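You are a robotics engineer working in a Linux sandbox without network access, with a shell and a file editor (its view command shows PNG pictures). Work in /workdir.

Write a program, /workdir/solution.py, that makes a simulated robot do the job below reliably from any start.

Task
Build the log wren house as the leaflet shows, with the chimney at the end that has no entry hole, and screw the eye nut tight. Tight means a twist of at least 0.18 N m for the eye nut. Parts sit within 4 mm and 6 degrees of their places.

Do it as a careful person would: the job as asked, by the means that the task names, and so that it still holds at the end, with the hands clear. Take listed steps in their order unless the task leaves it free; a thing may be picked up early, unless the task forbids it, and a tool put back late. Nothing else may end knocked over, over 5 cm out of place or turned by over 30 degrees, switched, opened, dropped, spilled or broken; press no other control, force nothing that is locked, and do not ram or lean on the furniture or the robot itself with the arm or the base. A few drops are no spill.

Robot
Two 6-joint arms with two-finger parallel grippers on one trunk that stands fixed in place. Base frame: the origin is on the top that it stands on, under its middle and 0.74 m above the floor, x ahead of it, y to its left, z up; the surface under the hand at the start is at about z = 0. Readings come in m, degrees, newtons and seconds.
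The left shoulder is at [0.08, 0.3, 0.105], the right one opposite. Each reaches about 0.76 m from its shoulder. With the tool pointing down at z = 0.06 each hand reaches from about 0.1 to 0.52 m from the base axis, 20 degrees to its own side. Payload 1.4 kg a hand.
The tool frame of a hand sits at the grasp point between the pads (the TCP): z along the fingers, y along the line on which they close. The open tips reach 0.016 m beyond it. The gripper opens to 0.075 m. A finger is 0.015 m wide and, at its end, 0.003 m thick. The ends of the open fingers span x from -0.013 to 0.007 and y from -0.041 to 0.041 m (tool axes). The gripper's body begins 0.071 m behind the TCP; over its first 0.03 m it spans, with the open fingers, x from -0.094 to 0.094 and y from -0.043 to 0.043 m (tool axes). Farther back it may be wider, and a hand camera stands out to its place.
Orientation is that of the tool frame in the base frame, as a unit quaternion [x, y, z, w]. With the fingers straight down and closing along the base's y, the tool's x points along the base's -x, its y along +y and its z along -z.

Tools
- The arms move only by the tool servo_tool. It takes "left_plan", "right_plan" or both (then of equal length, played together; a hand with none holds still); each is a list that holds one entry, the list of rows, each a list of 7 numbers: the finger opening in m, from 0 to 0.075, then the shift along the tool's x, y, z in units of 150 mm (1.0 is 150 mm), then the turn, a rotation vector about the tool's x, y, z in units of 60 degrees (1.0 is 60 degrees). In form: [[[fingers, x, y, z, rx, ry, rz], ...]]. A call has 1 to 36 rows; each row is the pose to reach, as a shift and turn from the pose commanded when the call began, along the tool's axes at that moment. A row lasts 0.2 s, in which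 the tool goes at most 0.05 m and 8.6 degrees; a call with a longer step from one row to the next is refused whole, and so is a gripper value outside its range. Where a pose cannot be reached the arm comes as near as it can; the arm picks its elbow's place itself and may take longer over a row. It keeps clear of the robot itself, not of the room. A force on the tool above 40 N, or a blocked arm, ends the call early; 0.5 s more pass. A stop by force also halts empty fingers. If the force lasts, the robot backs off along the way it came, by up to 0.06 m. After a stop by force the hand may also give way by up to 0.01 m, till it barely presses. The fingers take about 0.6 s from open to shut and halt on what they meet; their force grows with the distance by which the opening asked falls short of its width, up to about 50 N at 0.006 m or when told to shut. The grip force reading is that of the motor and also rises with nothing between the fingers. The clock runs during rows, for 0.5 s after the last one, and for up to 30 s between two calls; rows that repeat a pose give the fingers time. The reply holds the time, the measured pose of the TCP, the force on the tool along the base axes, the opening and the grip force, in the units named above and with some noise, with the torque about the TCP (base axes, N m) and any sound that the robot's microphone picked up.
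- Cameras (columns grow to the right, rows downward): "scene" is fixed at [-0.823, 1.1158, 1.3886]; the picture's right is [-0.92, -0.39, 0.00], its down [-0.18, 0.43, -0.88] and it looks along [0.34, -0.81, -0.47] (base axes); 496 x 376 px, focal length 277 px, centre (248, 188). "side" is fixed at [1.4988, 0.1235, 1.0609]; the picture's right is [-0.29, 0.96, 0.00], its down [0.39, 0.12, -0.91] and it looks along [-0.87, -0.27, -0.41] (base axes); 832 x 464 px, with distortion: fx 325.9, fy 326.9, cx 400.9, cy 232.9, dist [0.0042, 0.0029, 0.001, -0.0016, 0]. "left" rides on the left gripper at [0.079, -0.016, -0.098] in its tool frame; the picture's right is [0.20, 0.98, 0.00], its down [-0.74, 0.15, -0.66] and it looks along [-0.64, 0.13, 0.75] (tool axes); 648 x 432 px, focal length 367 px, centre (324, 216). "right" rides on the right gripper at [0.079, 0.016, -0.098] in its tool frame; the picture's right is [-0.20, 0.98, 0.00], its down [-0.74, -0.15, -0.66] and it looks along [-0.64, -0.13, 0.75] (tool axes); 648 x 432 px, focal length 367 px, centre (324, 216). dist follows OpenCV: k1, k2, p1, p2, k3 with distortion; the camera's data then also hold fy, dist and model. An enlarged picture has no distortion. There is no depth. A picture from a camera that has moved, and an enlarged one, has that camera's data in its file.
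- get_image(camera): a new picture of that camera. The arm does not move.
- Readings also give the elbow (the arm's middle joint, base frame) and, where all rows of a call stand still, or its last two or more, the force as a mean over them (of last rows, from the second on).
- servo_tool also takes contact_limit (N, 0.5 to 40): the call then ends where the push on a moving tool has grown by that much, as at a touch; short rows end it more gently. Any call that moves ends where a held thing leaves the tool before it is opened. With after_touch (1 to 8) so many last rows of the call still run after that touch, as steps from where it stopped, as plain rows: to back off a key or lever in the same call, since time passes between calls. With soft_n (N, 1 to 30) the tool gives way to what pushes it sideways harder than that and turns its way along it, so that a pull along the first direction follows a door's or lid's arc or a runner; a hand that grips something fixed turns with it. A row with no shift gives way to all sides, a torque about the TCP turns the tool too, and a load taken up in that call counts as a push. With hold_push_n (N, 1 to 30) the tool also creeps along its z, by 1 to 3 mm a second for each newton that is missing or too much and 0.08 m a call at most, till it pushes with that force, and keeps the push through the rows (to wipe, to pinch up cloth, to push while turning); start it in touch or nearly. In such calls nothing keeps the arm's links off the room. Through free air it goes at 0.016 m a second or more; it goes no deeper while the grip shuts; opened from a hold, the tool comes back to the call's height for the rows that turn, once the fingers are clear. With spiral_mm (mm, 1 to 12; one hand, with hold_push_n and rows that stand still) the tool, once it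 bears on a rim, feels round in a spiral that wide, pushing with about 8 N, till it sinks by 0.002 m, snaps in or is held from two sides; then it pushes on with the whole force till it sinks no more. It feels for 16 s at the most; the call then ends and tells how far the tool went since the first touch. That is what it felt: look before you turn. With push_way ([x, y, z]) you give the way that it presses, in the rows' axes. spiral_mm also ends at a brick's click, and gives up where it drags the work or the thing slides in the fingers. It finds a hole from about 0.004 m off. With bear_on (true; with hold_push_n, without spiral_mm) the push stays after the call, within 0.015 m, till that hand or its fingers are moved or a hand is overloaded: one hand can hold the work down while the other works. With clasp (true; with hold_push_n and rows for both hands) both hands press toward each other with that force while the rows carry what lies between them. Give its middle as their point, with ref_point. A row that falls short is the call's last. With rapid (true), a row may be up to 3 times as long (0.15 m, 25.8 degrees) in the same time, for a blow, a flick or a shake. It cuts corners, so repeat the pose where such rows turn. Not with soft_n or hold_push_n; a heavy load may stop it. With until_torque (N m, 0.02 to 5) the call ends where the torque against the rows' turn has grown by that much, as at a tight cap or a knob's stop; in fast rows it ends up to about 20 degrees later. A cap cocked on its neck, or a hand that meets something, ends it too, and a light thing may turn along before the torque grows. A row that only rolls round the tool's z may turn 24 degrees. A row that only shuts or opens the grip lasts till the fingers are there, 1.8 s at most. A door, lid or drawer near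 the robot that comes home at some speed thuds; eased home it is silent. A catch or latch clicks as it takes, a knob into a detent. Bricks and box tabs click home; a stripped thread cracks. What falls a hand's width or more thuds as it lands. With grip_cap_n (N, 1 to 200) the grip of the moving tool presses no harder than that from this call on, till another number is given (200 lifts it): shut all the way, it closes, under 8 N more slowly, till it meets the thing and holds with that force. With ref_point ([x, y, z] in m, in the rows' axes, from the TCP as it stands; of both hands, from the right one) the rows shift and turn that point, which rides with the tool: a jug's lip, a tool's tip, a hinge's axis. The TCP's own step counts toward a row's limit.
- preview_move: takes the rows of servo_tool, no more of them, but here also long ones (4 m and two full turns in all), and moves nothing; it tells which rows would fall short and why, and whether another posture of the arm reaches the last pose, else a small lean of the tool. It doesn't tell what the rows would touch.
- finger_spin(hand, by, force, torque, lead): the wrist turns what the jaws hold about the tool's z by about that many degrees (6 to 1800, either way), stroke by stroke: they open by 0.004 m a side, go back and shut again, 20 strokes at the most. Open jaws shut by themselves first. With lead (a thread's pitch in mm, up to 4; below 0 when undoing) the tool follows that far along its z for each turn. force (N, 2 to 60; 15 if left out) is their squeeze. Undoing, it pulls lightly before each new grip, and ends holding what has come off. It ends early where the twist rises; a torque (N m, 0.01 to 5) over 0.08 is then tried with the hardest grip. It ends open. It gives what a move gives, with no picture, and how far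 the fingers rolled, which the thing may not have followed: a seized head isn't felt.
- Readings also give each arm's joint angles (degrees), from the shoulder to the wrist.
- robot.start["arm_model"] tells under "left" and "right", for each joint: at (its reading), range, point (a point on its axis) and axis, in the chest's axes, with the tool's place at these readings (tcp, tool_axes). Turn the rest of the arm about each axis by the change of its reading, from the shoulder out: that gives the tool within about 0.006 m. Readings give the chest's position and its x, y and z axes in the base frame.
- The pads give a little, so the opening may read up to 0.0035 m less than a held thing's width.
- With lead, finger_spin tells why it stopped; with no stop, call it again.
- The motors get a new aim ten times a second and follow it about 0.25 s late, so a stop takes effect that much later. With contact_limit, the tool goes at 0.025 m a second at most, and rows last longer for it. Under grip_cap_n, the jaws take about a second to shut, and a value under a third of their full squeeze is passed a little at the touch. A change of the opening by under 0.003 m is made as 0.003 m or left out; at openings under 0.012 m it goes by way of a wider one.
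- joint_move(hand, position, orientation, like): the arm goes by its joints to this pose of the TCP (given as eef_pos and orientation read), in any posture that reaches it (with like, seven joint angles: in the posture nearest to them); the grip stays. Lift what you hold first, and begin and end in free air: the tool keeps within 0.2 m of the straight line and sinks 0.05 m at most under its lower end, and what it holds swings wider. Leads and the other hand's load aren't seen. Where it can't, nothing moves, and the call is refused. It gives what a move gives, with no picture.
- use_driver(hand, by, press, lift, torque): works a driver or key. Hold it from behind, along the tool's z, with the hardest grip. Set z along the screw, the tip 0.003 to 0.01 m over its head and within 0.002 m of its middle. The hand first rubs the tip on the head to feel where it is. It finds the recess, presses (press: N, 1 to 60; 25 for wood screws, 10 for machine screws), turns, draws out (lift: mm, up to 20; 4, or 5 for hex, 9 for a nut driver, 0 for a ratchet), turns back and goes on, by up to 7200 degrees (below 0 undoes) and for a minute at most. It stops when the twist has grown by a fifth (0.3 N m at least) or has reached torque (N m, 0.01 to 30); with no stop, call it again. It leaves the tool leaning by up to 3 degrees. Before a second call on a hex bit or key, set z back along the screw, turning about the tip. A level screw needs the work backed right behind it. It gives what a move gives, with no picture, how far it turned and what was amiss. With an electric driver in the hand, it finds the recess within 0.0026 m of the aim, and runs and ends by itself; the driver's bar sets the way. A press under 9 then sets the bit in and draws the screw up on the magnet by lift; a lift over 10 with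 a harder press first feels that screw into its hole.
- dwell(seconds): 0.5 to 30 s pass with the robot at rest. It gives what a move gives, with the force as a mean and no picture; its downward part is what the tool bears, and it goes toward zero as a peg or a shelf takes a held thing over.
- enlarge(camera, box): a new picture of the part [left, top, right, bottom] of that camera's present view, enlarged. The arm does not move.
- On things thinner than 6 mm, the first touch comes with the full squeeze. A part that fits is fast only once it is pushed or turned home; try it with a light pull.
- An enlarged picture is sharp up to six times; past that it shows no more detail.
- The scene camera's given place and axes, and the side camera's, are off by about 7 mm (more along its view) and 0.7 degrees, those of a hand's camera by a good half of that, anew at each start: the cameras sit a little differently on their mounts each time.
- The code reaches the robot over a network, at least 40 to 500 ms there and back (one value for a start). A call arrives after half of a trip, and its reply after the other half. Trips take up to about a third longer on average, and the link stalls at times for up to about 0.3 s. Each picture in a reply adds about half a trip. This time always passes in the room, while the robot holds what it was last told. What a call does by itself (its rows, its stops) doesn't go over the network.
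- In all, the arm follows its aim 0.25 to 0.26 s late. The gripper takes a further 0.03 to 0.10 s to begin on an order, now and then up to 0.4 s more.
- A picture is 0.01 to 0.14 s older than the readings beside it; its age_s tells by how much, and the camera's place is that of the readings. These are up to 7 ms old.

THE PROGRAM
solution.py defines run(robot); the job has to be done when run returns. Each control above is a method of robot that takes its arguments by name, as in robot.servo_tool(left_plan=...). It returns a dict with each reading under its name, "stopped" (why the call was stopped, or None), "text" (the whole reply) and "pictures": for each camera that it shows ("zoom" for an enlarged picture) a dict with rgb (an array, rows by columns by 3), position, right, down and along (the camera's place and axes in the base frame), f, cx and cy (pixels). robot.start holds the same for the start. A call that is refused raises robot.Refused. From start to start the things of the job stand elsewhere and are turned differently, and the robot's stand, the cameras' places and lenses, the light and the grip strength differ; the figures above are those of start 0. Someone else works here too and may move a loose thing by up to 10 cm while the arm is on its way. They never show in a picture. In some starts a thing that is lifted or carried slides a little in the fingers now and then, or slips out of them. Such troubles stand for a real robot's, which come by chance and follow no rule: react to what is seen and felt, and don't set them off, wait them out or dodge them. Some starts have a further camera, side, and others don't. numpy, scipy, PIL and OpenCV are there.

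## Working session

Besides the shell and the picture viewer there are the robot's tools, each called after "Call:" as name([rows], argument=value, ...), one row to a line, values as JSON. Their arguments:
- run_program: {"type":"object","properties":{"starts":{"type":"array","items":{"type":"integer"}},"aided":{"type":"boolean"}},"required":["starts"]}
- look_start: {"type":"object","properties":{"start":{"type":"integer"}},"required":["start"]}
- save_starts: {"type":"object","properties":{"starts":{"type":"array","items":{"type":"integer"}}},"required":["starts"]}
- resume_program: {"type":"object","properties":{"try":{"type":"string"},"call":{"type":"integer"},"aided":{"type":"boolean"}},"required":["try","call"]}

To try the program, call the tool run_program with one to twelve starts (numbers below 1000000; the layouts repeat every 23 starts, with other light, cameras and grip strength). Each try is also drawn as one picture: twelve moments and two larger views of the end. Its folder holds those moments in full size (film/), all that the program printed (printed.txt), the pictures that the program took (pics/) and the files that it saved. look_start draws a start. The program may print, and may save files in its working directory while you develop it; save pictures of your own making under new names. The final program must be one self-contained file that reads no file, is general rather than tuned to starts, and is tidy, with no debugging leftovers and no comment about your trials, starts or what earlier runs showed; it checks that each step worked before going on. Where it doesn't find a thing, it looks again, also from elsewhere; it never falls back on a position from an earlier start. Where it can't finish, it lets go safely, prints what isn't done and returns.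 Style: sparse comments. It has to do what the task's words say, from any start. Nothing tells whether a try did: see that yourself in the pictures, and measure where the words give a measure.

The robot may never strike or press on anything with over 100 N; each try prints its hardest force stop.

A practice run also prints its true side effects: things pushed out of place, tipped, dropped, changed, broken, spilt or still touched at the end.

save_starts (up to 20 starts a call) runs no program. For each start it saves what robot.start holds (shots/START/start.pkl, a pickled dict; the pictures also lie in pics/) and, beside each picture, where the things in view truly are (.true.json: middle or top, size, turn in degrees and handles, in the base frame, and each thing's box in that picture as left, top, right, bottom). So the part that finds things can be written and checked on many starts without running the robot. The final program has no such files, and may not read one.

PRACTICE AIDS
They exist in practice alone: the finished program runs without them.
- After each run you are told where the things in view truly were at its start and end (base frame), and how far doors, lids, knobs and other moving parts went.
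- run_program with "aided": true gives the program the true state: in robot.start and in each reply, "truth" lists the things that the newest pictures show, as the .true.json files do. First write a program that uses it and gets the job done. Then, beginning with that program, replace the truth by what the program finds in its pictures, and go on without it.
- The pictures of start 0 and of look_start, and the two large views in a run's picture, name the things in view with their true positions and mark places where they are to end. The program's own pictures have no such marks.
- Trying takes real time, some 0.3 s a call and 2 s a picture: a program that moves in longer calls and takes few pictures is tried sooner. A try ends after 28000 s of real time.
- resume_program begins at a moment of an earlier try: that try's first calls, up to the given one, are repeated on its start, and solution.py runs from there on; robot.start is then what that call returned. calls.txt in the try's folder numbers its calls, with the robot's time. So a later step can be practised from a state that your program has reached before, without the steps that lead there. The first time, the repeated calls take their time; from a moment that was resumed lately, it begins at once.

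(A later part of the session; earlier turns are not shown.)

```bash
cd /workdir && cat src/a_geo.py src/e_motion.py src/f_look.py
```

```text
"""Builds the log wren house with two arms, guided by their hand cameras."""
import contextlib
import copy
import itertools
import math
from collections import Counter
from functools import partial
from types import SimpleNamespace

import cv2
import numpy as np
from scipy.linalg import block_diag
from scipy.spatial import ConvexHull
from scipy.spatial.transform import Rotation

MM = 0.001
DEG = math.pi / 180
EX, EY, EZ = np.eye(3)
DOWN = np.diag([-1.0, 1.0, -1.0])


# ---------------------------------------------------------------- geometry

def rot(v):
    return cv2.Rodrigues(np.array(v, float))[0]


def rotvec(R):
    return Rotation.from_matrix(R[:3, :3]).as_rotvec()


def about(axis, angle):
    """Rotation about a coordinate axis, for one angle or a stack of them."""
    c, s = np.cos(angle), np.sin(angle)
    R, i, j = np.zeros(np.shape(angle) + (3, 3)), (axis + 1) % 3, (axis + 2) % 3
    R[..., axis, axis], R[..., i, i], R[..., j, j], R[..., j, i], R[..., i, j] = 1, c, c, s, -s
    return R


def frame(R=np.eye(3), t=(0, 0, 0)):
    T = np.zeros(np.broadcast_shapes(np.shape(R)[:-2], np.shape(t)[:-1]) + (4, 4))
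    T[..., :3, :3], T[..., :3, 3], T[..., 3, 3] = R, t, 1
    return T


def shift(*t):
    return frame(t=t if len(t) == 3 else t[0])


def turn(v):
    return frame(rot(v))


def inv(T):
    return frame(T[:3, :3].T, -T[:3, :3].T @ T[:3, 3])


def put(T, points):
    """Points moved by a pose; a stack of poses gives a stack of results."""
    t = T[..., :3, 3] if np.ndim(points) == 1 or T.ndim == 2 else T[..., None, :3, 3]
    return np.asarray(points) @ np.swapaxes(T[..., :3, :3], -1, -2) + t


def unit(v):
    v = np.asarray(v, float)
    return v / np.maximum(np.linalg.norm(v, axis=-1, keepdims=True), 1e-12)


def norm(v):
    return np.linalg.norm(v, axis=-1)


def cross(a, b):
    return np.stack([a[..., 1] * b[..., 2] - a[..., 2] * b[..., 1],
                     a[..., 2] * b[..., 0] - a[..., 0] * b[..., 2],
                     a[..., 0] * b[..., 1] - a[..., 1] * b[..., 0]], -1)


def wrap(a, period=2 * math.pi):
    return (a + period / 2) % period - period / 2


def yaw_of(T):
    return math.atan2(T[1, 0], T[0, 0])


def flat(x, y, yaw, z=0.0):
    return frame(about(2, yaw), np.stack(np.broadcast_arrays(x, y, z), -1))


def blend(A, B, t):
    R = rot(t * rotvec(B[:3, :3] @ A[:3, :3].T)) @ A[:3, :3]
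    return frame(R, A[:3, 3] + t * (B[:3, 3] - A[:3, 3]))


def gap(A, B):
    return norm(A[:3, 3] - B[:3, 3]), norm(rotvec(A[:3, :3] @ B[:3, :3].T))


def twists(T):
    """Base-frame twists of small shifts along and turns about the axes of T."""
    R = T[:3, :3]
    return np.block([[R, cross(T[:3, 3], R.T).T], [np.zeros((3, 3)), R]])


# ---------------------------------------------------------------- kinematics

UPPER, FORE, FORE_UP, WRIST = 0.264, 0.245, 0.060, 0.074
TCP_FROM_WRIST = np.array([0.044, 0.0, 0.1662])
TOOL_AHEAD = np.array([[0, 0, 1], [0, 1, 0], [-1, 0, 0]], float)


def joint_limits(side):
    base = (-173, 148) if side > 0 else (-148, 173)
    return np.array([base, (-88, 118), (2, 175), (-88, 88), (-88, 88), (-118, 118)]).T * DEG


def forward(side, q):
    """Tool pose, and a point and the axis of each joint."""
    q = np.moveaxis(q, -1, 0)
    R1 = about(2, q[0])
    R3 = R1 @ about(1, q[1] + q[2] - math.pi / 2)
    R4 = R3 @ about(1, q[3])
    R5 = R4 @ about(2, q[4])
    R = R5 @ about(0, q[5]) @ TOOL_AHEAD
    p1 = R1[..., 2] * 0.105 + (0.06, 0.3 * side, 0)
    p2 = p1 + R1[..., 0] * 0.02
    p3 = p2 + UPPER * (R1 @ about(1, q[1]))[..., 2]
    p4 = p3 + R3 @ (FORE, 0, FORE_UP)
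    p5 = p4 + WRIST * R4[..., 0]
    axes = np.stack([R1[..., 2], R1[..., 1], R1[..., 1], R1[..., 1], R4[..., 2], R5[..., 0]], -2)
    return frame(R, p5 + R @ TCP_FROM_WRIST), np.stack([p1, p2, p3, p4, p5, p5], -2), axes


def inverse(side, T):
    """Joint angles for one tool pose or a stack of them; NaN where out of reach."""
    R = T[..., :3, :3]
    w = T[..., :3, 3] - R @ TCP_FROM_WRIST - (0.06, 0.3 * side, 0.105)
    q1 = np.arctan2(w[..., 1], w[..., 0])
    c, s = np.cos(q1), np.sin(q1)
    out = R[..., 0, 2] * c + R[..., 1, 2] * s
    across = R[..., 1, :] * c[..., None] - R[..., 0, :] * s[..., None]
    pitch = wrap(np.arctan2(-R[..., 2, 2], out) - 1) + 1
    q5 = np.arcsin(np.clip(across[..., 2], -1, 1))
    q6 = np.arctan2(across[..., 0], across[..., 1])
    r = np.hypot(w[..., 0], w[..., 1]) - 0.02 - WRIST * np.cos(pitch)
    z = w[..., 2] + WRIST * np.sin(pitch)
    d, fore = np.hypot(r, z), math.hypot(FORE, FORE_UP)
    with np.errstate(invalid="ignore"):
        q2 = np.arctan2(r, z) - np.arccos((UPPER ** 2 + d * d - fore ** 2) / (2 * UPPER * d))
        q3 = np.arccos((d * d - UPPER ** 2 - fore ** 2) / (2 * UPPER * fore)) + math.atan2(FORE_UP, FORE)
    return np.stack([q1, q2, q3, pitch - q2 - q3 + math.pi / 2, q5, q6], -1)


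def leeway(side, q):
    """Angle left to the nearest joint limit; the elbow is kept off its straight line."""
    low, high = joint_limits(side)
    low[2] = 24 * DEG
    return np.nan_to_num(np.minimum(q - low, high - q).min(-1), nan=-1.0)


# ---------------------------------------------------------------- moving

OPEN = 0.075
ROOM = 18 * MM
LEVERS = np.array([0.3, 0.3, 0.3, 0.15, 0.15, 0.07])


class Setback(Exception):
    """A step went otherwise than planned."""


class NoWay(Setback):
    """No clear way was found; nothing has moved."""


class Arm:
    def __init__(self, side, reply):
        self.side, self.name, self.model = side, "left" if side > 0 else "right", ArmModel(side)
        self.held, self.grasp, self.slipped, self.width, self.barred = None, None, False, OPEN, []
        self.slack, self.way, self.droop = np.zeros((3, 6))
        self.dead = np.array([0, 0.11, 0.07, 0.36, 0.48, 0.44]) * DEG
        self.read(reply)
        self.aim = self.goal = self.at = self.q

    def read(self, reply):
        """Joins the rounded joint and tool readings into finer joint angles."""
        angles, position, quat, self.opening, self.squeeze, self.torque = (
            np.array(reply[f"{self.name}_{key}"])
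            for key in ("joint angles", "eef_pos", "orientation", "grip_width", "grip_force", "ft_torque"))
        q = (np.delete(angles, 2) - (0, 0, 0, 0, 90, 0)) * DEG * (-self.side, 1, 1, 1, self.side, -self.side)
        T, points, axes = forward(self.side, q)
        A = np.r_[np.eye(6) / (0.03 * DEG), cross(axes, T[:3, 3] - points).T / (0.05 * MM), axes.T / (0.035 * DEG)]
        b = np.r_[np.zeros(6), (position - T[:3, 3]) / (0.05 * MM),
                  rotvec(Rotation.from_quat(quat).as_matrix() @ T[:3, :3].T) / (0.035 * DEG)]
        self.q = q + np.linalg.lstsq(A, b, rcond=None)[0]

    def chain(self, q=None):
        q = self.q if q is None else q
        return self.model.chain(q, self.model.error(q) + self.slack)

    def pose(self, q=None):
        return self.chain(q)[0]

    def joints(self, T):
        return self.model.joints(T) - self.slack

    def balls(self, q, opening, load=None):
        """Centres and radii of the balls that cover the load, the hand and the arm."""
        T, points, axes = self.chain(q)
        hand = hand_balls(opening)
        if load is not None:
            hand = np.r_[np.insert(load, 3, 0, axis=1), hand]
        centres, radii = arm_balls(self.side, T, points, axes)
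        return np.concatenate([put(T, hand[:, :3]), centres], -2), np.r_[hand[:, 3], radii + 3 * MM]

    def take(self, body, grasp, pose):
        self.held, self.grasp, self.slipped, body.holder, body.askew = body, grasp, False, self.side, False
        body.set(pose)

    def let_go(self):
        body, self.held, self.slipped = self.held, None, False
        body.set(self.pose() @ body.pose)
        body.holder = None
        return body

    def load(self):
        return None if self.held is None else put(self.held.pose, self.held.shape.balls)

    def aims(self, goals):
        """Commands that lead the joints by their friction."""
        out = []
        for self.goal in goals:
            moved = np.abs(self.goal - self.at) > 0.1 * DEG
            self.way = np.where(moved, np.sign(self.goal - self.at), self.way)
            self.at = np.where(moved, self.goal, self.at)
            out.append(self.goal + self.dead * self.way + self.droop)
        return np.array(out)

    def learn(self, gain=0.3):
        """In free air, what is left of a move tells of the load, and of where the wrist has stuck."""
        wrist = np.arange(6) > 2
        miss = np.clip(self.goal - self.q, -0.6 * DEG, 0.6 * DEG)
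        self.droop = 0.85 * self.droop + gain * miss * np.where(wrist, np.abs(self.way), 1)
        self.at, self.way = np.where(wrist, self.q, self.at), np.where(wrist, 0, self.way)


def apart(centres, radii, others, sizes):
    """Least gap between each set of balls and another set."""
    squares = (centres ** 2).sum(-1)[..., None] + (others ** 2).sum(-1) - 2 * centres @ others.T
    return (np.sqrt(np.maximum(squares, 0)) - sizes).min(-1) - radii


def paced(side, path, step, swing=7 * DEG):
    """Rows along a fine joint path, starting and ending gently."""
    T = forward(side, path)[0]
    cosine = (np.einsum("nij,nij->n", T[1:, :3, :3], T[:-1, :3, :3]) - 1) / 2
    cost = np.maximum(norm(np.diff(T[:, :3, 3], axis=0)) / step, np.arccos(np.clip(cosine, -1, 1)) / swing)
    s = np.r_[0, np.cumsum(cost + 1e-9)]
    for n in itertools.count(1):
        speed = np.minimum(np.minimum(np.arange(n), np.arange(n)[::-1]) * 0.35 + 0.4, 1)
        if speed.sum() >= s[-1]:
            at = np.cumsum(speed) / speed.sum() * s[-1]
            return np.column_stack([np.interp(at, s, column) for column in path.T])


def between(a, b):
    return np.linspace(a, b, int(np.abs((b - a) * (3, 3, 3, 2, 1.5, 1)).max() / (4.5 * DEG)) + 3)


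class Rig:
    """Both arms, and what is known to stand round them."""

    def __init__(self, robot):
        self.robot, self.bodies, self.fixtures = robot, [], [Body("stand", np.eye(4))]
        self.arms = {side: Arm(side, robot.start) for side in (1, -1)}
        self.random, self.lead, self.mover, self.doubt = np.random.default_rng(0), None, None, 0

    def call(self, name, **arguments):
        reply = getattr(self.robot, name)(**arguments)
        note("call", name, arguments, reply)
        if "left_eef_pos" in reply:
            for arm in self.arms.values():
                arm.read(reply)
                arm.slipped |= arm.held is not None and (arm.opening < 2.5 * MM or "left the tool" in reply["text"])
        return reply

    def halt_if(self, arm, trouble):
        slipped = any(hand.slipped for hand in self.arms.values())
        if trouble or slipped:
            arm.aim = arm.goal = arm.at = arm.q
            arm.way = np.zeros(6)
            raise Setback("a part slipped out" if slipped else trouble)

    def standing(self):
        return [b for b in self.bodies if b.holder is None]

    def room(self, arm, Q, opening, load=None, skip=(), alone=False):
        """Least clearance of an arm and its load at each of the joint readings Q."""
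        centres, radii = arm.balls(Q, opening, load)
        low, high = centres.min((0, 1)) - 0.1, centres.max((0, 1)) + 0.1
        # The bulk of the hand keeps farther off the parts than its tips; a part that is astray may lie anywhere.
        reserve, wary = (radii > 6.5 * MM) * max(5 - self.doubt, 0) * MM, 55 * MM * (self.lead is not None)

        def nearest(d, bodies, margin):
            for body in bodies:
                pose, sizes = body.pose, radii + reserve * (body.kind in RESTS)
                middle = put(pose, body.shape.middle)
                if body not in skip and norm(middle - np.clip(middle, low, high)) < body.shape.radius:
                    d = np.minimum(d, body.shape.distance(put(inv(pose), centres), sizes + margin) - sizes)
            return d

        d = nearest(centres[..., 2] - radii, [b for b in self.standing() if b.kind != "leaflet"], 2 * ROOM + wary)
        d = nearest(np.clip(d / 4, d - wary, d), self.fixtures, 2 * ROOM)
        column = np.array([(0.06, 0.3 * arm.side, z) for z in (0.04, 0.1)])
        d[:, :-3] = np.minimum(d[:, :-3], apart(centres[:, :-3], radii[:-3], column, 0.06))
        d = np.minimum(d.min(1), guard_gap(arm.side, *forward(arm.side, Q)[:2]))
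        for q in arm.barred:
            d = np.minimum(d, norm((Q - q) * LEVERS) - 12 * MM)
        if not alone:
            other = self.arms[-arm.side]
            others, sizes = other.balls(other.q, other.opening, other.load())
            some = (np.arange(len(sizes)) % 3 == 0) | (sizes > 0.012)
            others, sizes = others[some], sizes[some] + 3 * MM
            near = (apart(centres[:, ::4].reshape(1, -1, 3), 0, others, sizes).reshape(len(d), -1).min(1) < 0.13)
            if near.any():
                d[near] = np.minimum(d[near], apart(centres[near], radii, others, sizes).min(1))
        return d

    def play(self, arm, goals, width=None, hold=0, **options):
        """Runs rows of joint goals; an early stop is a setback."""
        aims = arm.aims([*goals, *[goals[-1]] * hold])
        arm.width, self.mover = arm.width if width is None else width, arm
        while len(aims):
            steps = inv(forward(arm.side, arm.aim)[0]) @ forward(arm.side, aims[:36])[0]
            turns = Rotation.from_matrix(steps[:, :3, :3]).as_rotvec()
            count = np.argmax(np.r_[norm(turns) > 168 * DEG, True])
            rows = np.c_[np.full(len(steps), arm.width), steps[:, :3, 3] / 0.15, turns / (60 * DEG)][:count]
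            reply = self.call("servo_tool", **{arm.name + "_plan": [rows.tolist()]}, **options)
            short = "out of reach" in reply["text"] and np.abs(arm.q - aims[count - 1]).max() > 2 * DEG
            if short:
                arm.barred.append(aims[min(norm((aims[:count] - arm.q) * LEVERS).argmin() + 1, count - 1)])
            self.halt_if(arm, reply["stopped"] or short and "the arm fell short")
            arm.aim, aims = aims[count - 1], aims[count:]

    def grip(self, arm, width, **options):
        self.play(arm, [arm.goal], width, **options)

    def sync(self, arm):
        """Makes the commanded pose known again; the hand must be in free air."""
        T, q = forward(arm.side, arm.aim)[0], arm.aim / DEG
        like = np.insert(q * (-arm.side, 1, 1, 1, arm.side, -arm.side) + (0, 0, 0, 0, 90, 0), 2, 0)
        with contextlib.suppress(self.robot.Refused):
            self.call("joint_move", hand=arm.name, position=T[:3, 3].tolist(), like=like.tolist(),
                      orientation=Rotation.from_matrix(T[:3, :3]).as_quat().tolist())
        self.halt_if(arm, None)

    def track(self, arm, poses, step, start=None):
        """Rows that carry the tool straight from pose to pose."""
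        rows, here = [], arm.pose(arm.goal if start is None else start)
        for T in poses:
            path = arm.joints(np.array([blend(here, T, t) for t in np.linspace(0, 1, 9)]))
            if leeway(arm.side, path).min() < -8 * DEG:
                raise Setback("a straight move is out of reach")
            rows += list(paced(arm.side, path, step))
            here = T
        return rows

    def line(self, arm, *poses, step=20 * MM, **options):
        self.play(arm, self.track(arm, poses, step), **options)

    def withdraw(self, arm, distance):
        """Backs a hand off, upward if nothing is in the way."""
        back, steps = -arm.pose()[:3, 2], np.linspace(0.25, 1, 4) * distance
        ways = [arm.joints(shift(np.outer(steps, way)) @ arm.pose()) for way in (EZ, unit(EZ + back), back)]
        ways = [Q for Q in ways if leeway(arm.side, Q).min() > 0]
        for Q in sorted(ways, key=lambda Q: self.room(arm, Q, arm.opening).min() < -2 * MM):
            if not arm.slipped:
                with contextlib.suppress(Setback):
                    return self.line(arm, arm.pose(Q[-1]), step=10 * MM, hold=1)

    def escape(self, arm, q, opening):
        """Short steps from a tight spot toward the open."""
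        way, load = [q], arm.load()
        room = self.room(arm, q[None], opening, load)[0]
        while room < 2 * ROOM and len(way) < 7:
            steps = self.random.normal(size=(80, 6)) * (1.5, 2, 3, 4, 4, 6) * DEG
            ends, middles = (self.room(arm, way[-1] + t * steps, opening, load) for t in (1, 0.5))
            ends[(middles < room - MM) | (leeway(arm.side, way[-1] + steps) < DEG)] = -1
            if ends.max() < room + MM:
                break
            room = ends.max()
            way.append(way[-1] + steps[ends.argmax()])
        return way

    def route(self, arm, goal, opening, wanted):
        """Corners of a short clear way in joint space, or None."""
        start, load, weight = arm.goal, arm.load(), np.array([3, 3, 3, 1.5, 1.5, 0.7])
        ends = np.array([start, goal])
        tips, tight = arm.pose(ends)[:, :3, 3], self.room(arm, ends, opening, load)

        def clear(Q):
            away = norm(arm.pose(Q)[:, None, :3, 3] - tips)
            need = np.minimum((tight - 0.25 * np.abs(tight) - MM + 0.15 * away).min(1), wanted)
            return self.room(arm, Q, opening, load) >= need

        def passes(a, b):
            Q = between(a, b)
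            return clear(Q[2::5]).all() and clear(Q).all()

        def straighten(way):
            far = next(k for k in range(len(way) - 1, 0, -1) if k == 1 or passes(way[0], way[k]))
            return [way[0], *(straighten(way[far:]) if far < len(way) - 1 else way[-1:])]

        if passes(start, goal):
            return [start, goal]
        low, high = joint_limits(arm.side)
        trees = [[[q], self.escape(arm, q, opening)] for q in ends]
        for spread in (3, 6, 10, 15, 22, 30, 40, 55):
            vias = start + self.random.random((90, 1)) * (goal - start)
            vias += self.random.normal(size=vias.shape) * spread * DEG * (0.7, 0.8, 1, 1.2, 1, 1)
            vias = np.clip(vias, np.maximum(low, (-9, -9, 24 * DEG, -9, -9, -9)) + 3 * DEG, high - 3 * DEG)
            vias = vias[clear(vias)]
            for via in vias[np.argsort(norm((vias - start) * weight) + norm((vias - goal) * weight))[:10]]:
                joined = []
                for tree in trees:
                    nearest = sorted(tree[:1] + tree[2:], key=lambda way: norm((way[-1] - via) * weight))[:2]
                    way = next((way for way in tree[1:2] + nearest if passes(way[-1], via)), None)
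                    if way is not None:
                        tree.append(way + [via])
                        joined.append(way)
                if len(joined) == 2:
                    return straighten(joined[0] + [via] + joined[1][::-1])
        return None

    def travel(self, arm, goal, width=None):
        """Goes through free air to these joint readings, and there opens the fingers if they have room."""
        corners = self.route(arm, goal, arm.opening, ROOM) or self.route(arm, goal, arm.opening, 0.5 * ROOM)
        if corners is None:
            raise NoWay("no clear way")
        self.sync(arm)
        arm.slack = np.zeros(6)
        legs = [paced(arm.side, between(a, b), 40 * MM) for a, b in itertools.pairwise(corners)]
        self.play(arm, np.concatenate(legs), hold=2)
        arm.learn(0.1)
        if width not in (None, arm.width) and self.room(arm, arm.q[None], width)[0] > 5 * MM:
            self.grip(arm, width)
# ---------------------------------------------------------------- looking

GOOD = 0.72


class Eyes(Rig):
    def stances(self, slack=0.1):
        stances = {side: Stance(arm.model, arm.q, arm.opening, slack) for side, arm in self.arms.items()}
        for side, arm in self.arms.items():
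            stances[side].slack.x = arm.slack
        return stances

    def shoot(self, arm, stances, points=None):
        """A picture by a hand's camera, enlarged round the points if any are given."""
        if points is not None:
            whole = View(None, arm.side, stances)
            uv = np.clip(whole.project(whole.camera()[0], points)[0], 0, whole.size)
            half = np.clip((np.ptp(uv, axis=0) / whole.size).max() * 0.58 + 0.02, 0.1, 0.5) * whole.size
            middle = np.clip((uv.max(0) + uv.min(0)) / 2, half, whole.size - half)
            if half[0] < 0.42 * whole.size[0]:
                corners = np.r_[middle - half, middle + half].round().astype(int).tolist()
                return View(self.call("enlarge", camera=arm.name, box=corners)["pictures"]["zoom"], arm.side, stances)
        return View(self.call("get_image", camera=arm.name)["pictures"][arm.name], arm.side, stances)

    def visible(self, arm, q, points, skip):
        stances = self.stances()
        stances[arm.side] = Stance(arm.model, q, OPEN)
        view = View(None, arm.side, stances)
        seen = view.within(view.project(view.camera()[0], points)[0], 8)
        return (seen & ~Blockers(view, [b for b in self.bodies if b not in skip]).hide(points)).mean()

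    def face(self, arm, points, reach, rise, skip=(), keep=False, unlike=()):
        """Brings an empty hand's camera to where it sees the points, from the given distances and elevations."""
        middle, count = points.mean(0), 4000
        az, roll = self.random.uniform(0, 2 * math.pi, (2, count))
        el, d = self.random.uniform(*rise, count) * DEG, self.random.uniform(*reach, count)
        R = about(2, az) @ about(1, math.pi / 2 + el) @ about(2, roll)
        Q = arm.model.joints(frame(R @ about(0, -11 * DEG), middle - d[:, None] * R[..., 2]) @ inv(arm.model.eye()))
        cost = 0.05 * norm((Q - arm.q) * (2, 2, 2, 1, 1, 0.5)) + 0.2 * d / reach[1]
        for view in unlike:
            cost += 0.8 * np.exp(-(norm(unit(middle - view.camera()[0][:3, 3]) - R[..., 2]) / 0.45) ** 2)
        order = np.flatnonzero(leeway(arm.side, Q) > 4 * DEG)
        order = order[np.argsort(cost[order])[:200]]
        order = order[self.room(arm, Q[order], OPEN) > 1.5 * ROOM][:30] if len(order) else order
        choices = [(self.visible(arm, Q[i], points, skip), cost[i], Q[i]) for i in order]
        if keep and norm(put(arm.pose(), arm.model.eye()[:3, 3]) - middle) < 1.15 * reach[1]:
            choices.append((self.visible(arm, arm.q, points, skip), 0.12, None))
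        for share, _, q in sorted(choices, key=lambda c: c[1] - c[0])[:4]:
            try:
                if share > 0.25:
                    if q is not None:
                        self.travel(arm, q, OPEN)
                    return True
            except NoWay:
                pass
        return False

    def refit(self, views, body, free, jolts=(), twins=()):
        """Fits a part where it is believed to be, slid along its length, jolted and turned over.

        Gives the best score and a body in that pose."""
        shape, believed, others, tries = body.shape, body in self.bodies, [b for b in self.bodies if b is not body], []

        def attempt(pose, reaches=(2.5, 1.2)):
            guess = Body(body.kind, pose, body.holder, body.askew)
            free(guess)
            tries.append((support(fit(views, [guess], [guess.var], others, reaches), guess), guess))
            return max(tries, key=lambda t: t[0] - believed * min(3.5 * body.distance_to(t[1].pose), 0.08))

        score, best = attempt(body.pose)
        for pose in [body.pose, *jolts]:
            if score < GOOD:
                score, best = attempt(pose, (6, 3, 1.2))
            if shape.radius > 0.05 and score < 0.78:
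                score, best = attempt(slipped(views, tries[-1][1], others, 0.55 * shape.radius))
            if score > GOOD or score < 0.3 and not believed:
                break
        for pose in [turned(best.pose, shape, twin) for twin in twins]:
            score, best = attempt(pose)
        note("log", "   settle", body.kind, np.array([t[0] for t in tries]))
        return score, best

    def measure(self, views, bodies, reaches, arms=(), learn=False):
        """Fits bodies to the views, with the given arms' own errors, and gives their edges."""
        free = [b.var for b in bodies] + [v.stances[v.side].slack for v in views if self.arms[v.side] in arms]
        free += [arm.model.var for arm in arms if learn]
        edges = fit(views, bodies, free, [b for b in self.bodies if b not in bodies], reaches)
        note("measure", self, views, bodies[:1], bodies[1:], {b: support(edges, b) for b in bodies})
        for arm in arms if learn else ():
            arm.slack = views[0].stances[arm.side].slack.x
            arm.model.var.commit()
        return edges
```

```bash
cd /workdir && cat src/b_shapes.py src/f_survey.py
```

```text
# ---------------------------------------------------------------- shapes of the parts

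class Shape:
    """Convex pieces and marked lines (mm), sampled along their edges."""

    def __init__(self, pieces, marks=(), step=2.0):
        self.pieces = [np.array(p, float) * MM for p in pieces]
        self.planes, edges = [], []
        for k, V in enumerate(self.pieces):
            hull = ConvexHull(V)
            eq = hull.equations
            self.planes.append(eq[np.unique(eq.round(5) + 0.0, axis=0, return_index=True)[1]])
            for i, corners in enumerate(hull.simplices):
                for n, j in enumerate(hull.neighbors[i]):
                    if j > i and eq[i, :3] @ eq[j, :3] < 0.99999:
                        edges.append((*V[np.delete(corners, n)], eq[i, :3], eq[j, :3], k))
        for line, normal in marks:
            line = np.array(line, float) * MM
            edges += [(a, b, unit(normal), unit(normal), -1) for a, b in zip(line, line[1:])]
        a, b, n1, n2, owner = map(np.array, zip(*edges))
        count = np.ceil(norm(b - a) / (step * MM) - 1e-6).astype(int)
        e = np.repeat(np.arange(len(a)), count)
        t = np.concatenate([(np.arange(n) + 0.5) / n for n in count])
        points = a[e] + t[:, None] * (b - a)[e]
        keep = np.ones(len(e), bool)
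        for k, planes in enumerate(self.planes):
            buried = (points @ planes[:, :3].T + planes[:, 3]).max(1) < 2e-5
            keep &= ~buried | (owner[e] == k) | (owner[e] < 0)
        e = e[keep]
        self.points, self.along, self.n1, self.n2 = points[keep], unit(b - a)[e], n1[e], n2[e]
        self.crease = ((n1 * n2).sum(1) < 0.55)[e] | (owner[e] < 0)
        self.length = (norm(b - a) / count)[e]
        self.corners = np.vstack(self.pieces)
        self.low, self.high = self.corners.min(0), self.corners.max(0)
        self.middle = (self.low + self.high) / 2
        self.radius, self.long = norm(self.corners - self.middle).max(), np.eye(3)[np.argmax(self.high - self.low)]
        self.balls = self.points[np.unique((self.points / (9 * MM)).round(), axis=0, return_index=True)[1]]
        self.bounds = np.c_[np.r_[np.eye(3), -np.eye(3)], np.r_[-self.high, self.low]]
        random = np.random.default_rng(0)
        run = np.cumsum(self.length * (self.points[:, 2] < 0.08))
        some = np.searchsorted(run, (np.arange(64) + random.random(64)) / 64 * run[-1])
        self.centres = np.array([p.mean(0) for p in self.pieces])
        centres = self.centres[np.maximum(owner[e][some], 0)]
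        skin, outward = self.points[some], unit(self.n1 + self.n2)[some]
        core = skin - 1.2 * MM * outward + (centres - skin) * 0.7 * random.random((64, 1)) ** 3
        self.probes = np.r_[core, skin + 7 * MM * outward]

    def outlined(self, sight, i=slice(None)):
        """Which edge points show as lines from these directions."""
        f1, f2 = (sight * self.n1[i]).sum(-1), (sight * self.n2[i]).sum(-1)
        return (f1 * f2 < 0) | (self.crease[i] & (np.minimum(f1, f2) > 0.12))

    def distance(self, points, within):
        """Lower bound of each point's distance, tight for those within the given ones; negative inside."""
        d = np.abs(points - self.middle) - (self.high - self.low) / 2
        d = norm(np.maximum(d, 0)) + np.minimum(d.max(-1), 0)
        near = d < within
        if near.any():
            exact = np.min([(points[near] @ p[:, :3].T + p[:, 3]).max(-1) for p in self.planes], axis=0)
            d[near] = np.maximum(d[near], exact)
        return d


def box(x, y, z):
    spans = [(-v / 2, v / 2) if np.isscalar(v) else v for v in (x, y, z)]
    return np.array(list(itertools.product(*spans)), float)


def circle(radius, n=16):
    t = np.arange(n + 1) * 2 * math.pi / n
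    return radius * np.c_[np.cos(t), np.sin(t)]


def prism(outline, axis, *levels):
    return np.vstack([np.insert(np.array(outline, float), axis, v, axis=1) for v in levels])


def lathe(*rings):
    return np.vstack([prism(circle(r)[:-1], 2, z) for r, z in rings])


def square(side):
    return side / 2 * np.array([(-1, -1), (1, -1), (1, 1), (-1, 1), (-1, -1)])


# The kit's measures in millimetres; _l, _w and _h are half lengths, widths and heights.
SIZE = SimpleNamespace(
    log_l=80, log_w=10.35, log_h=10.55, log_roundness=2.42, notch_x=55, notch=22.5, notch_floor=5.35,
    plate_l=84.65, plate_w=84.55, plate_top=14.9, sill_z=16.6, rod_r=2.8, rod_top=180, washer_r=8,
    cleat_long=59.4, cleat_wide=13.7, cleat_top=7.5, cleat_x=85.9,
    gable_l=79.6, gable_w=10.25, gable_notch=5.5, eave=12.4, apex=68.25, entry_z=30.7, entry_r=13.9,
    peg_x=59.2, peg_r=3.05, peg_top=11.2,
    roof_l=90, roof_w=52.55, roof_top=5.6, handle_l=39.7, handle_w=6.75, handle_top=21.5, hole_x=55.1, hole_r=3.9,
    ridge_l=92.7, ridge_w=20.6, ridge_top=19.1, groove_top=12.6, groove_w=18.3, bore_r=3.7,
    stub_x=58, stub=9.7, stub_top=31, chimney=24.3, chimney_top=33.3, flue=11.2,
    collar_r=10.5, collar_top=10.9, ring_z=26.45, ring_r=13.45, wire_r=3.1)
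PITCH = math.atan2(SIZE.apex - SIZE.eave, SIZE.gable_l)
NOTCH = SIZE.notch_x - SIZE.notch / 2, SIZE.notch_x + SIZE.notch / 2


def log_pieces(bottom=None):
    def outline(z):
        y = SIZE.log_w * np.maximum(1 - np.abs(z / SIZE.log_h) ** SIZE.log_roundness, 0) ** (1 / SIZE.log_roundness)
        return np.r_[np.c_[y, z], np.c_[-y, z]]
    (inner, outer), floor = NOTCH, SIZE.notch_floor
    half = np.r_[0.45 * floor, floor, SIZE.log_h * np.array([0.68, 0.82, 0.92, 0.98, 1.0])]
    z = np.r_[0.0, half, -half] if bottom is None else np.r_[half, bottom]
    full, band = outline(z), outline(z[np.abs(z) <= floor])
    pieces, marks, w = [prism(full, 0, -inner, inner)], [], outline(half[1:2])[0, 0]
    for s in (1, -1):
        pieces += [prism(band, 0, s * inner, s * outer), prism(full, 0, s * outer, s * SIZE.log_l)]
        for x, up in itertools.product(NOTCH, (1, -1) if bottom is None else (1,)):
            marks.append(([(s * x, -w, up * floor), (s * x, w, up * floor)], EZ * up))
    return pieces, marks


def base_pieces():
    pieces = [box(2 * SIZE.plate_l, 2 * SIZE.plate_w, (0, SIZE.plate_top)),
              lathe((SIZE.rod_r, SIZE.plate_top), (SIZE.rod_r, SIZE.rod_top - 1.5), (SIZE.rod_r - 1, SIZE.rod_top))]
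    marks = [(prism(circle(SIZE.washer_r), 2, SIZE.plate_top + 1), EZ)]
    sill, lines = log_pieces(bottom=SIZE.plate_top - SIZE.sill_z)
    for s in (1, -1):
        at = np.array([0, s * SIZE.notch_x, SIZE.sill_z])
        pieces += [p + at for p in sill]
        marks += [(line + at, normal) for line, normal in lines]
    return pieces, marks


def cleat_pieces():
    out, z = SIZE.cleat_x + np.array([0, SIZE.cleat_wide]), (0, SIZE.cleat_top)
    return [p for s in (1, -1) for p in (box(s * out, SIZE.cleat_long, z), box(SIZE.cleat_long, s * out, z))], []


def gable_pieces(entry):
    (inner, outer), end, n, w = NOTCH, SIZE.gable_l, SIZE.gable_notch, SIZE.gable_w
    pieces = [prism([(-end, n), (end, n), (end, SIZE.eave), (0, SIZE.apex), (-end, SIZE.eave)], 1, -w, w),
              box(2 * inner, 2 * w, (0, n))]
    peg, marks = lathe((SIZE.peg_r, 0), (SIZE.peg_r, SIZE.peg_top - 0.8), (SIZE.peg_r - 0.8, SIZE.peg_top)), []
    for s in (1, -1):
        pieces += [box((s * outer, s * end), 2 * w, (0, n)),
                   (peg + EX * s * SIZE.peg_x) @ rot(EY * s * PITCH).T + EZ * SIZE.apex]
        if entry:
            marks.append((prism(circle(SIZE.entry_r, 24) + (0, SIZE.entry_z), 1, s * w), EY * s))
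    return pieces, marks


def roof_pieces():
    w, z = SIZE.handle_w, SIZE.handle_top
    section = [(s * y, h) for s in (1, -1) for y, h in ((w, SIZE.roof_top), (w, z - 2), (w - 2, z))]
    board = box(2 * SIZE.roof_l, 2 * SIZE.roof_w, (0, SIZE.roof_top))
    holes = [(prism(circle(SIZE.hole_r) + (s * SIZE.hole_x, 0), 2, SIZE.roof_top), EZ) for s in (1, -1)]
    return [board, prism(section, 0, -SIZE.handle_l, SIZE.handle_l)], holes


def ridge_pieces():
    w, h = SIZE.ridge_w, SIZE.ridge_top
    halves = [prism([(0, SIZE.groove_top), (s * SIZE.groove_w, 0), (s * w, 0), (s * w, h), (0, h)],
                    0, -SIZE.ridge_l, SIZE.ridge_l) for s in (1, -1)]
    stub = box(SIZE.stub, SIZE.stub, (h, SIZE.stub_top)) + EX * SIZE.stub_x
    return halves + [stub], [(prism(circle(SIZE.bore_r), 2, h), EZ)]


def chimney_pieces():
    w, h = SIZE.chimney, SIZE.chimney_top
    return [box(w, w, (0, h))], [(prism(square(SIZE.flue), 2, z), EZ * s) for z, s in ((0, -1), (h, 1))]


def nut_pieces():
    r, h = SIZE.collar_r, SIZE.collar_top
    out, across = (circle(SIZE.wire_r, 12)[:-1] + (SIZE.ring_r, 0)).T
    hoops = [np.c_[c * out, across, SIZE.ring_z + s * out] for c, s in circle(1)]
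    collar = lathe((r - 0.8, 0), (r, 0.8), (r, h - 0.8), (r - 0.8, h))
    return [collar] + [np.r_[a, b] for a, b in zip(hoops, hoops[1:])], [(prism(circle(3.3), 2, 0), -EZ)]


def finger_pieces(side):
    def section(z, back, outer):
        t = (14 - z) / 78
        return box((back, 6.3 + 0.3 * t), (side * (4 * t - 0.4), side * outer), (z, z))
    levels = [section(*level) for level in ((14, -4.3, 2.9), (-12.4, -30.3, 7.5), (-38, -50, 18.1),
                                            (-54.6, -94, 25), (-62, -94, 25))]
    return [np.r_[a, b] for a, b in zip(levels, levels[1:])], []


def stand_pieces():
    mast = [lathe((24, 0), (24, 700)), lathe((58, 0), (58, 22))]
    return mast + [box((20, 108), (s * 205, s * 395), (0, 5)) for s in (1, -1)], []


def leaflet_pieces(back):
    return [prism([(0, 0), (back, 0), (160, 261), (160, 262)], 1, -210, 210)], []


SHAPES = {kind: Shape(*pieces, step=1.0 if kind in ("nut", "chimney") else 2.0) for kind, pieces in dict(
    log=log_pieces(), plain=gable_pieces(False), entry=gable_pieces(True), roof=roof_pieces(), ridge=ridge_pieces(),
    chimney=chimney_pieces(), nut=nut_pieces(), base=base_pieces(), cleats=cleat_pieces(),
    plate=(base_pieces()[0][:1] + cleat_pieces()[0], []), board=(roof_pieces()[0][:1], []),
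    leaflet=leaflet_pieces(1), easel=leaflet_pieces(300), stand=stand_pieces(),
    finger1=finger_pieces(1), finger2=finger_pieces(-1), palm=([box((-95, 10), 128, (-86, -61))], []),
    # Where the house will stand, and where things may stand before the table has been looked at.
    site=([box(186, 194, (-10, 170))], []),
    unseen=([box((0, 750), 940, (0, 60)), box((260, 360), 100, (0, 185)), box((570, 800), 600, (0, 270))], []),
).items()}


def finger_balls():
    balls = []
    for z in (14.2, 10, 5, 0, -6, -12, -19, -27, -37, -50):
        back, inner, outer = (np.interp(z, (-55, -38, -12, 14), v) for v in (
            (-94, -52, -30.5, -4.5), (3, 2, 1, 0), (25, 18, 7.5, 3)))
        r = (outer - inner) / 2 + 0.3
        count = int((7 - back) / max(5, 1.6 * r)) + 1
        balls += [(x, (inner + outer) / 2, z, r) for x in np.linspace(back + r, 7 - r, count)]
    return np.array(balls + [(x, 13, -59, 14) for x in np.linspace(-87, -5, 6)]) * MM


FINGER_BALLS = finger_balls()
PALM_BALLS = np.array([(x, y, -76, 16) for x in np.linspace(-85, -3, 6) for y in (-31, -10, 10, 31)]) * MM
WRIST_BALLS = np.array([(-44, 0, z, 31) for z in (-100, -130, -160, -185)] + [(-80, 0, -95, 19), (85, -16, -108, 17)]
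                       + [(x, -0.15 * x - 3, 0.1 * x - 118, 7) for x in range(-8, 70, 12)]) * MM


def hand_balls(opening):
    finger = FINGER_BALLS + (0, opening / 2, 0, 0)
    return np.r_[finger, finger * (1, -1, 1, 1), PALM_BALLS]


def guard_gap(side, T, points):
    """How far the hand is from where the robot's own guard halts it before the trunk, a shoulder or its upper arm."""
    shoulder, elbow = points[:, 1], points[:, 2]
    fixed = np.array([(0, 0, 50), (0, 0, 90), (60, -300 * side, 50), (60, -300 * side, 105)]) * MM
    core = [shoulder - 0.05 * EZ] + [shoulder + t * (elbow - shoulder) for t in (0, 0.15, 0.3, 0.45)]
    core = (np.stack(np.broadcast_arrays(*core, *fixed), 1) - T[:, None, :3, 3]) @ T[:, :3, :3] / MM
    boxes = ((-81, -61, -200), (5, 61, -47)), ((-5, -43, -60), (5, 43, 11))
    gaps = [norm(core - np.clip(core, *b)) for b in boxes] + [norm(core - (81, -16 * side, -108)) - 17]
    return (np.min(gaps, axis=0) - (50, 54, 53, 45, 50, 57, 42, 66, 75)).min(1) * MM


def arm_balls(side, T, points, axes):
    """Centres and radii of balls that cover an arm behind its fingers."""
    shoulder, elbow, wrist, hand = (points[..., k, :] for k in (1, 2, 3, 4))
    motor = hand + 0.062 * axes[..., 4, :]
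    links = [(motor, 0.04), (motor + 0.3 * (wrist - hand), 0.042), (wrist, 0.043), (elbow, 0.06)]
    links += [(elbow + t * (wrist - elbow), 0.044) for t in (0.2, 0.4, 0.6, 0.8)]
    links += [(shoulder + t * (elbow - shoulder), 0.05) for t in (0.3, 0.55, 0.8)]
    centres = np.concatenate([put(T, WRIST_BALLS[:, :3] * (1, side, 1)), np.stack([c for c, _ in links], -2)], -2)
    return centres, np.r_[WRIST_BALLS[:, 3], [r for _, r in links]]


# ---------------------------------------------------------------- getting to know the table

OUTLOOKS = np.array([(-23, 11, 79, 75, -36, -101), (-20, -13, 98, 83, -28, -80), (-13, -30, 123, 64, -43, -102),
                     (-61, -29, 117, 53, 18, 112), (-5, 14, 75, 68, 26, 101), (26, 13, 86, 42, -49, -109),
                     (-7, -24, 102, 79, -6, -77), (22, -18, 103, 81, -22, -101)]) * DEG
KIT = ["leaflet"] + ["roof"] * 2 + ["plain"] * 2 + ["ridge"] + ["log"] * 12 + ["chimney", "nut"]


class Survey(Eyes):
    def __init__(self, robot):
        super().__init__(robot)
        self.built, self.missing, self.ready, self.shaken = [], [], False, False

    def adjust(self, views, bodies, reaches):
        """Fits the bodies and both arms' errors to many views at once."""
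        fingers = [Finger(side, sign) for side in self.arms for sign in (1, -1)]
        free = [a.model.var for a in self.arms.values()] + [v.stances[v.side].slack for v in views]
        edges = fit(views, bodies + fingers, free + [b.var for b in bodies],
                    [b for b in self.bodies if b not in bodies], reaches)
        return {b: support(edges, b) for b in bodies}

    def sight_fingers(self, arm, views):
        """Finds how a camera sits on its hand, from several first guesses."""
        var, fingers, tries = arm.model.var, [Finger(arm.side, 1), Finger(arm.side, -1)], []
        for offset in [np.zeros(3), *box(7, 7, 10)]:
            var.x = var.mean + np.r_[np.zeros(18), offset * MM, np.zeros(3)]
            tries.append((agreement(fit(views, fingers, [var], reaches=(4, 2, 0.8))), var.x))
            if tries[-1][0] > 0.72:
                break
        var.x = max(tries, key=lambda t: t[0])[1]
        note("log", "fingers", np.array([t[0] for t in tries]), var.x[18:21] * 1e3)

    def sight_base(self, view, spread):
        """Finds the base in one view, and turns that view's joints until it shows where it is believed to be."""
        clues, base = Clues([view], self.table, [], "wood"), self.base
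        score, seen, T = 0, None, base.pose
        for attempt in range(24):
            if attempt % 3 == 1:
                poses = base.pose @ flat(*self.random.normal(size=(3, 600)) * [[spread], [spread], [0.04]])
                T = clues.climb(SHAPES["plate"], poses, (1, 1, 0, 0.3, 0.3, 0.6), (6, 5, 4, 3, 2), self.random, 12)[0]
            elif attempt:
                T = seen.pose @ nudge(self.random.normal(size=6) * np.r_[[6 * MM] * 3, [2 * DEG] * 3])
            guess = Body("base", T)
            guess.loosen(6, 2)
            found = agreement(fit([view], [guess], [guess.var], reaches=(10, 6, 3, 1.5)))
            if found > score or seen is None:
                score, seen = found, guess
            if score > 0.78:
                break
        note("log", "sight", attempt, score, (seen.pose[:3, 3] - base.pose[:3, 3]) * 1e3, rotvec(seen.pose) / DEG)
        if score < 0.6:
            return False
        wanted, slack = base.pose @ inv(seen.pose) @ view.camera()[0], view.stances[view.side].slack
        for _ in range(4):
            C, links = view.camera()
            step = wanted @ inv(C)
            slack.x = slack.x + np.linalg.solve(links[slack], np.r_[step[:3, 3], rotvec(step)])
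        return True

    def calibrate(self, views):
        """Learns both arms' errors from their own fingers and from the base."""
        for arm in self.arms.values():
            self.sight_fingers(arm, [v for v in views if v.side == arm.side][:3])
        self.table = Table(views)
        self.base = Body("base", flat(0.32, 0, 0))
        self.base.loosen([40, 40, 0.01], [0.01, 0.01, 1])
        used = []
        for view in views * 2:
            if view not in used and self.sight_base(view, 0.015 if used else 0.035):
                used.append(view)
                self.adjust(used, [self.base], (5, 2))
        return len({v.side for v in used}) == 2

    def seeing(self, views, body, most=6):
        """The views that show the body best."""
        points = put(body.pose, np.split(body.shape.probes, 2)[0])

        def worth(view):
            uv, local = view.project(view.camera()[0], points)
            seen = view.within(uv, 4) & ~Blockers(view, []).hide(points)
            return seen.mean() / norm(local).mean()
        return [view for w, view in sorted(((worth(v), v) for v in views), key=lambda p: -p[0])[:most] if w > 0.2]

    def settle(self, views, body, twins=True):
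        """Fits a part that lies on the table or, if it is askew, on other things."""
        shape, at = body.shape, shift(put(body.pose, body.shape.middle))
        steps = self.random.normal(size=(10 * (shape.radius < 0.05), 6)) * np.repeat((4 * MM, 16 * DEG), 3)
        jolts = [at @ nudge(step * (1 if body.askew else (1, 1, 0, 0, 0, 1))) @ inv(at) @ body.pose for step in steps]
        turns = TWINS.get(body.kind, []) + [EX * a * DEG for a in (45, -45) if body.askew and body.kind == "log"]
        return self.refit(self.seeing(views, body), body, partial(Body.slide, shift_mm=5), jolts, turns * twins)

    def on_table(self, clues, kind, usual=False):
        """The best fit of a part that lies on the table, with its score; in its usual way only, if so told."""
        rests = RESTS[kind][:1 if usual else None]
        tries, tried = [(0, None)], {rest: [] for rest in rests}
        for rest in rests * (3 if SHAPES[kind].radius > 0.05 else 5):
            T = clues.guess(kind, rest, self.random, tried[rest])
            if T is not None:
                tried[rest].append(T)
                tries.append(self.settle(clues.views, Body(kind, T), twins=not usual or kind != "log"))
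            if tries[-1][0] > (0.62 if usual else GOOD):
                break
        return max(tries, key=lambda t: t[0])

    def on_others(self, views, kind, spot):
        """The same for a part that lies on other things near a spot."""
        tries = [(0, None)]
        for T in Heap(views, self.table, self.standing(), kind, spot, self.random).guesses():
            score, body = self.settle(views, Body(kind, T, askew=True))
            note("log", "  heap", kind, score, body.pose[:3, 3] * 1e3, self.play_round(body) * 1e3)
            if (-6 if score < 0.68 else -15) * MM < self.play_round(body) < 4 * MM:
                tries.append((score - 0.03, body))
        return max(tries, key=lambda t: t[0])

    def play_round(self, body):
        """The gap between a part and whatever is nearest to it; negative if they overlap."""
        gaps = [a.shape.distance(put(inv(a.pose) @ b.pose, np.r_[b.shape.points, b.shape.centres]), 0.01).min()
                for other in self.standing() if other is not body for a, b in ((body, other), (other, body))]
        return min(*gaps, 2 * put(body.pose, body.shape.corners)[:, 2].min())

    def find(self, body):
        if body.kind in ("log", "chimney") and body.pose[2, 2] < 0:
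            body.set(turned(body.pose, body.shape, EX * math.pi))
        note("log", "FOUND" if self.ready else "  guess", body.kind, body.askew, body.pose[:3, 3] * 1e3, rotvec(body.pose) / DEG)
        self.bodies.append(body)
        self.missing.remove(body.kind)

    def loose(self):
        return [b for b in self.standing() if b.kind in RESTS and b.kind != "leaflet" and b not in self.built]

    def marks(self):
        return [self.cleats, self.base, *self.built]

    def lose(self, body):
        """Counts a part as missing; if it was over the house, that may have been hit."""
        if body in self.bodies:
            note("log", "LOST", body.kind, body.pose[:3, 3] * 1e3)
            self.bodies.remove(body)
            self.missing.append(body.kind)
            self.lead = put(body.pose, body.shape.middle)
            if self.built and self.lead[2] > 0.03 and norm((self.lead - self.base.pose[:3, 3])[:2]) < 0.2:
                self.shaken = True

    def review(self, arm):
        """Takes a picture and refits the loose parts in it; those that have gone count as missing."""
        view = self.shoot(arm, self.stances(0.5))
        shown, slack = [b for b in self.loose() if self.seeing([view], b)], view.stances[arm.side].slack
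        known = shown + self.marks()
        rest = [b for b in self.bodies if b not in known]
        fit([view], known, [slack], rest, (9, 4))
        for body in shown:
            body.slide(3)
        edges = fit([view], known, [slack] + [b.var for b in shown], rest, (5, 2.5, 1.2))
        note("measure", self, [view], shown, [], {b: support(edges, b) for b in shown})
        arm.slack = slack.x
        for body in shown:
            if refuted(edges, body):
                self.lose(body)
        return view, {b: support(edges, b) for b in shown}

    def glance(self, points, reach=(0.2, 0.3), rise=(50, 85), unlike=()):
        """A new view of the points by a free hand, if one can be had."""
        last = unlike[-1].side if unlike else 0
        arms = sorted(self.arms.values(), key=lambda a: a.side * (0.1 * last - points[:, 1].mean()))
        for arm, more in itertools.product(arms, (0, 0.1)):
            if arm.held is None and self.face(arm, points, np.add(reach, more), rise, unlike=unlike):
                return [self.review(arm)[0]]
        return []

    def scan(self, views, enough):
        """Finds those missing parts that the views show well enough, lying in their usual way."""
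        clues = {}
        for kind in list(self.missing):
            if COLOUR[kind] not in clues:
                clues = {COLOUR[kind]: Clues(views, self.table, self.bodies, COLOUR[kind])}
            score, body = self.on_table(clues[COLOUR[kind]], kind, usual=True)
            if score > enough:
                self.find(body)
                clues[COLOUR[kind]].explain(body)

    def seek(self, views, kind, spot):
        """Looks in the last views for a part that lies in any way; a doubtful find is checked in new views."""
        score, body = self.on_table(Clues(views[-4:], self.table, self.bodies, COLOUR[kind]), kind)
        if score > 0.5 and self.play_round(body) < -6 * MM:
            score = 0
        if score < GOOD and len(views) > 2 and kind != "leaflet":
            score, body = max((score, body), self.on_others(views[-4:], kind, spot), key=lambda t: t[0])
        note("log", "  seek", kind, score)
        if 0.5 < score < GOOD and len(views) > 2:
            for _ in range(2):
                near = 0.14 + min(body.shape.radius, 0.1) / 2
                views += self.glance(put(body.pose, body.shape.balls), (near, near + 0.08), (40, 85), views[-2:])
            score, body = self.settle(views[-3:], body)
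            note("log", "  check", kind, score, body.pose[:3, 3] * 1e3)
            score += 0.13 + 0.01 * self.doubt
        if score > GOOD:
            self.find(body)

    def search(self):
        """Looks over the table, outward from where a part was last seen, until no part is missing."""
        near = self.lead = (self.base.pose[:3, 3] if self.lead is None else self.lead) * (1, 1, 0)
        spots = np.array(list(itertools.product((0.1, 0.25, 0.42, 0.58), (-0.36, -0.2, 0, 0.2, 0.36), [0.0])))
        patch, views = np.insert(np.r_[circle(0.05, 6), circle(0.1, 12)], 2, 0.02, axis=1), []
        mixed = "plain" in self.missing and "entry" in self.missing
        for k, spot in enumerate([near] * 5 + list(spots[np.argsort(norm(spots - near))])):
            if not self.missing:
                break
            views += self.glance(spot + patch + EZ * self.height_at(spot), rise=(45, 85), unlike=views[-3:])
            note("search", self, views[-4:])
            for kind in list(self.missing) if k and views else ():
                self.seek(views, kind, spot)
        self.lead = None
        if self.missing:
            self.doubt += 2
        elif mixed:
            self.tell_gables(views)

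    def height_at(self, spot):
        """How high the house stands near a spot."""
        return max([0.0] + [b.pose[2, 3] for b in self.built if norm((b.pose[:3, 3] - spot)[:2]) < 0.1])

    def holed(self, views, gable):
        """How many more views show an entry hole in a gable than a plain face."""
        rings, votes = np.concatenate([circle(r)[:-1] for r in (5, 10, 18, 20)]) + (0, SIZE.entry_z), 0
        for view in views:
            sight = put(inv(gable.pose), view.camera()[0][:3, 3])
            points = put(gable.pose, prism(rings, 1, np.sign(sight[1]) * (SIZE.gable_w + 0.5)) * MM)
            uv = view.project(view.camera()[0], points)[0]
            if abs(unit(sight)[1]) > 0.3 and (view.within(uv) & ~Blockers(view, self.bodies).hide(points)).all():
                bright = np.log(view.sample(uv[None])[0, :, 0] + 8.0).reshape(2, -1)
                inner, outer = np.abs(bright - np.median(bright[1])).mean(1)
                votes += 1 if inner > outer + 0.02 else -1
        return votes

    def tell_gables(self, views):
        gables = [b for b in self.bodies if b.kind in ("plain", "entry")]
        for gable in gables * 3:
            evidence = [self.holed(views, b) for b in gables]
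            note("log", "holes", evidence)
            if abs(evidence[0] - evidence[1]) > 1:
                break
            views = views + self.glance(put(gable.pose, box(20, 26, (20, 40)) * MM), rise=(25, 50), unlike=views[-2:])
        for k, kind in zip(np.argsort(evidence), ("plain", "entry")):
            gables[k].kind, gables[k].shape = kind, SHAPES[kind]

    def outlook(self):
        """Views of the whole table, from high enough to clear whatever stands on it."""
        views = []
        for arm in self.arms.values():
            for q in OUTLOOKS * (arm.side, 1, 1, 1, arm.side, arm.side):
                self.travel(arm, q, OPEN)
                views.append(self.shoot(arm, self.stances()))
        return views

    def chart(self, views):
        """Calibrates the arms and finds the parts in the views of the outlook."""
        if not self.calibrate([views[k + first] for k in (0, 2, 1, 3) for first in (0, len(OUTLOOKS))]):
            raise Setback("the base was not found")
        self.table.find_sides(views)
        self.cleats = Body("cleats", self.base.pose)
        self.cleats.slide(2)
        self.bodies, self.missing = [self.base, self.cleats], list(KIT)
        self.scan(views, 0.5)
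        scores = self.adjust(views, list(self.bodies), (3, 1.2))
        note("log", "adjusted", np.array(list(scores.values())))
        for body in self.loose():
            if scores[body] < 0.62:
                self.lose(body)
        self.scan(views, 0.62)
        for arm in self.arms.values():
            arm.model.var.commit()
        self.cleats.set(self.cleats.pose)
        self.base.loosen([0.6, 0.6, 0.01], [0.01, 0.01, 0.25])

    def survey(self):
        self.bodies, self.fixtures[1:], self.lead = [], [Body("unseen", np.eye(4))], None
        for arm in self.arms.values():
            arm.model = ArmModel(arm.side)
        views = self.outlook()
        note("views", self, views)
        self.chart(views)
        self.search()
        if self.missing:
            raise Setback("not found: " + ", ".join(self.missing))
        self.fixtures[1:] = [Body("easel", b.pose) for b in self.bodies if b.kind == "leaflet"]
        self.tell_gables(views)
        self.ready = True
```

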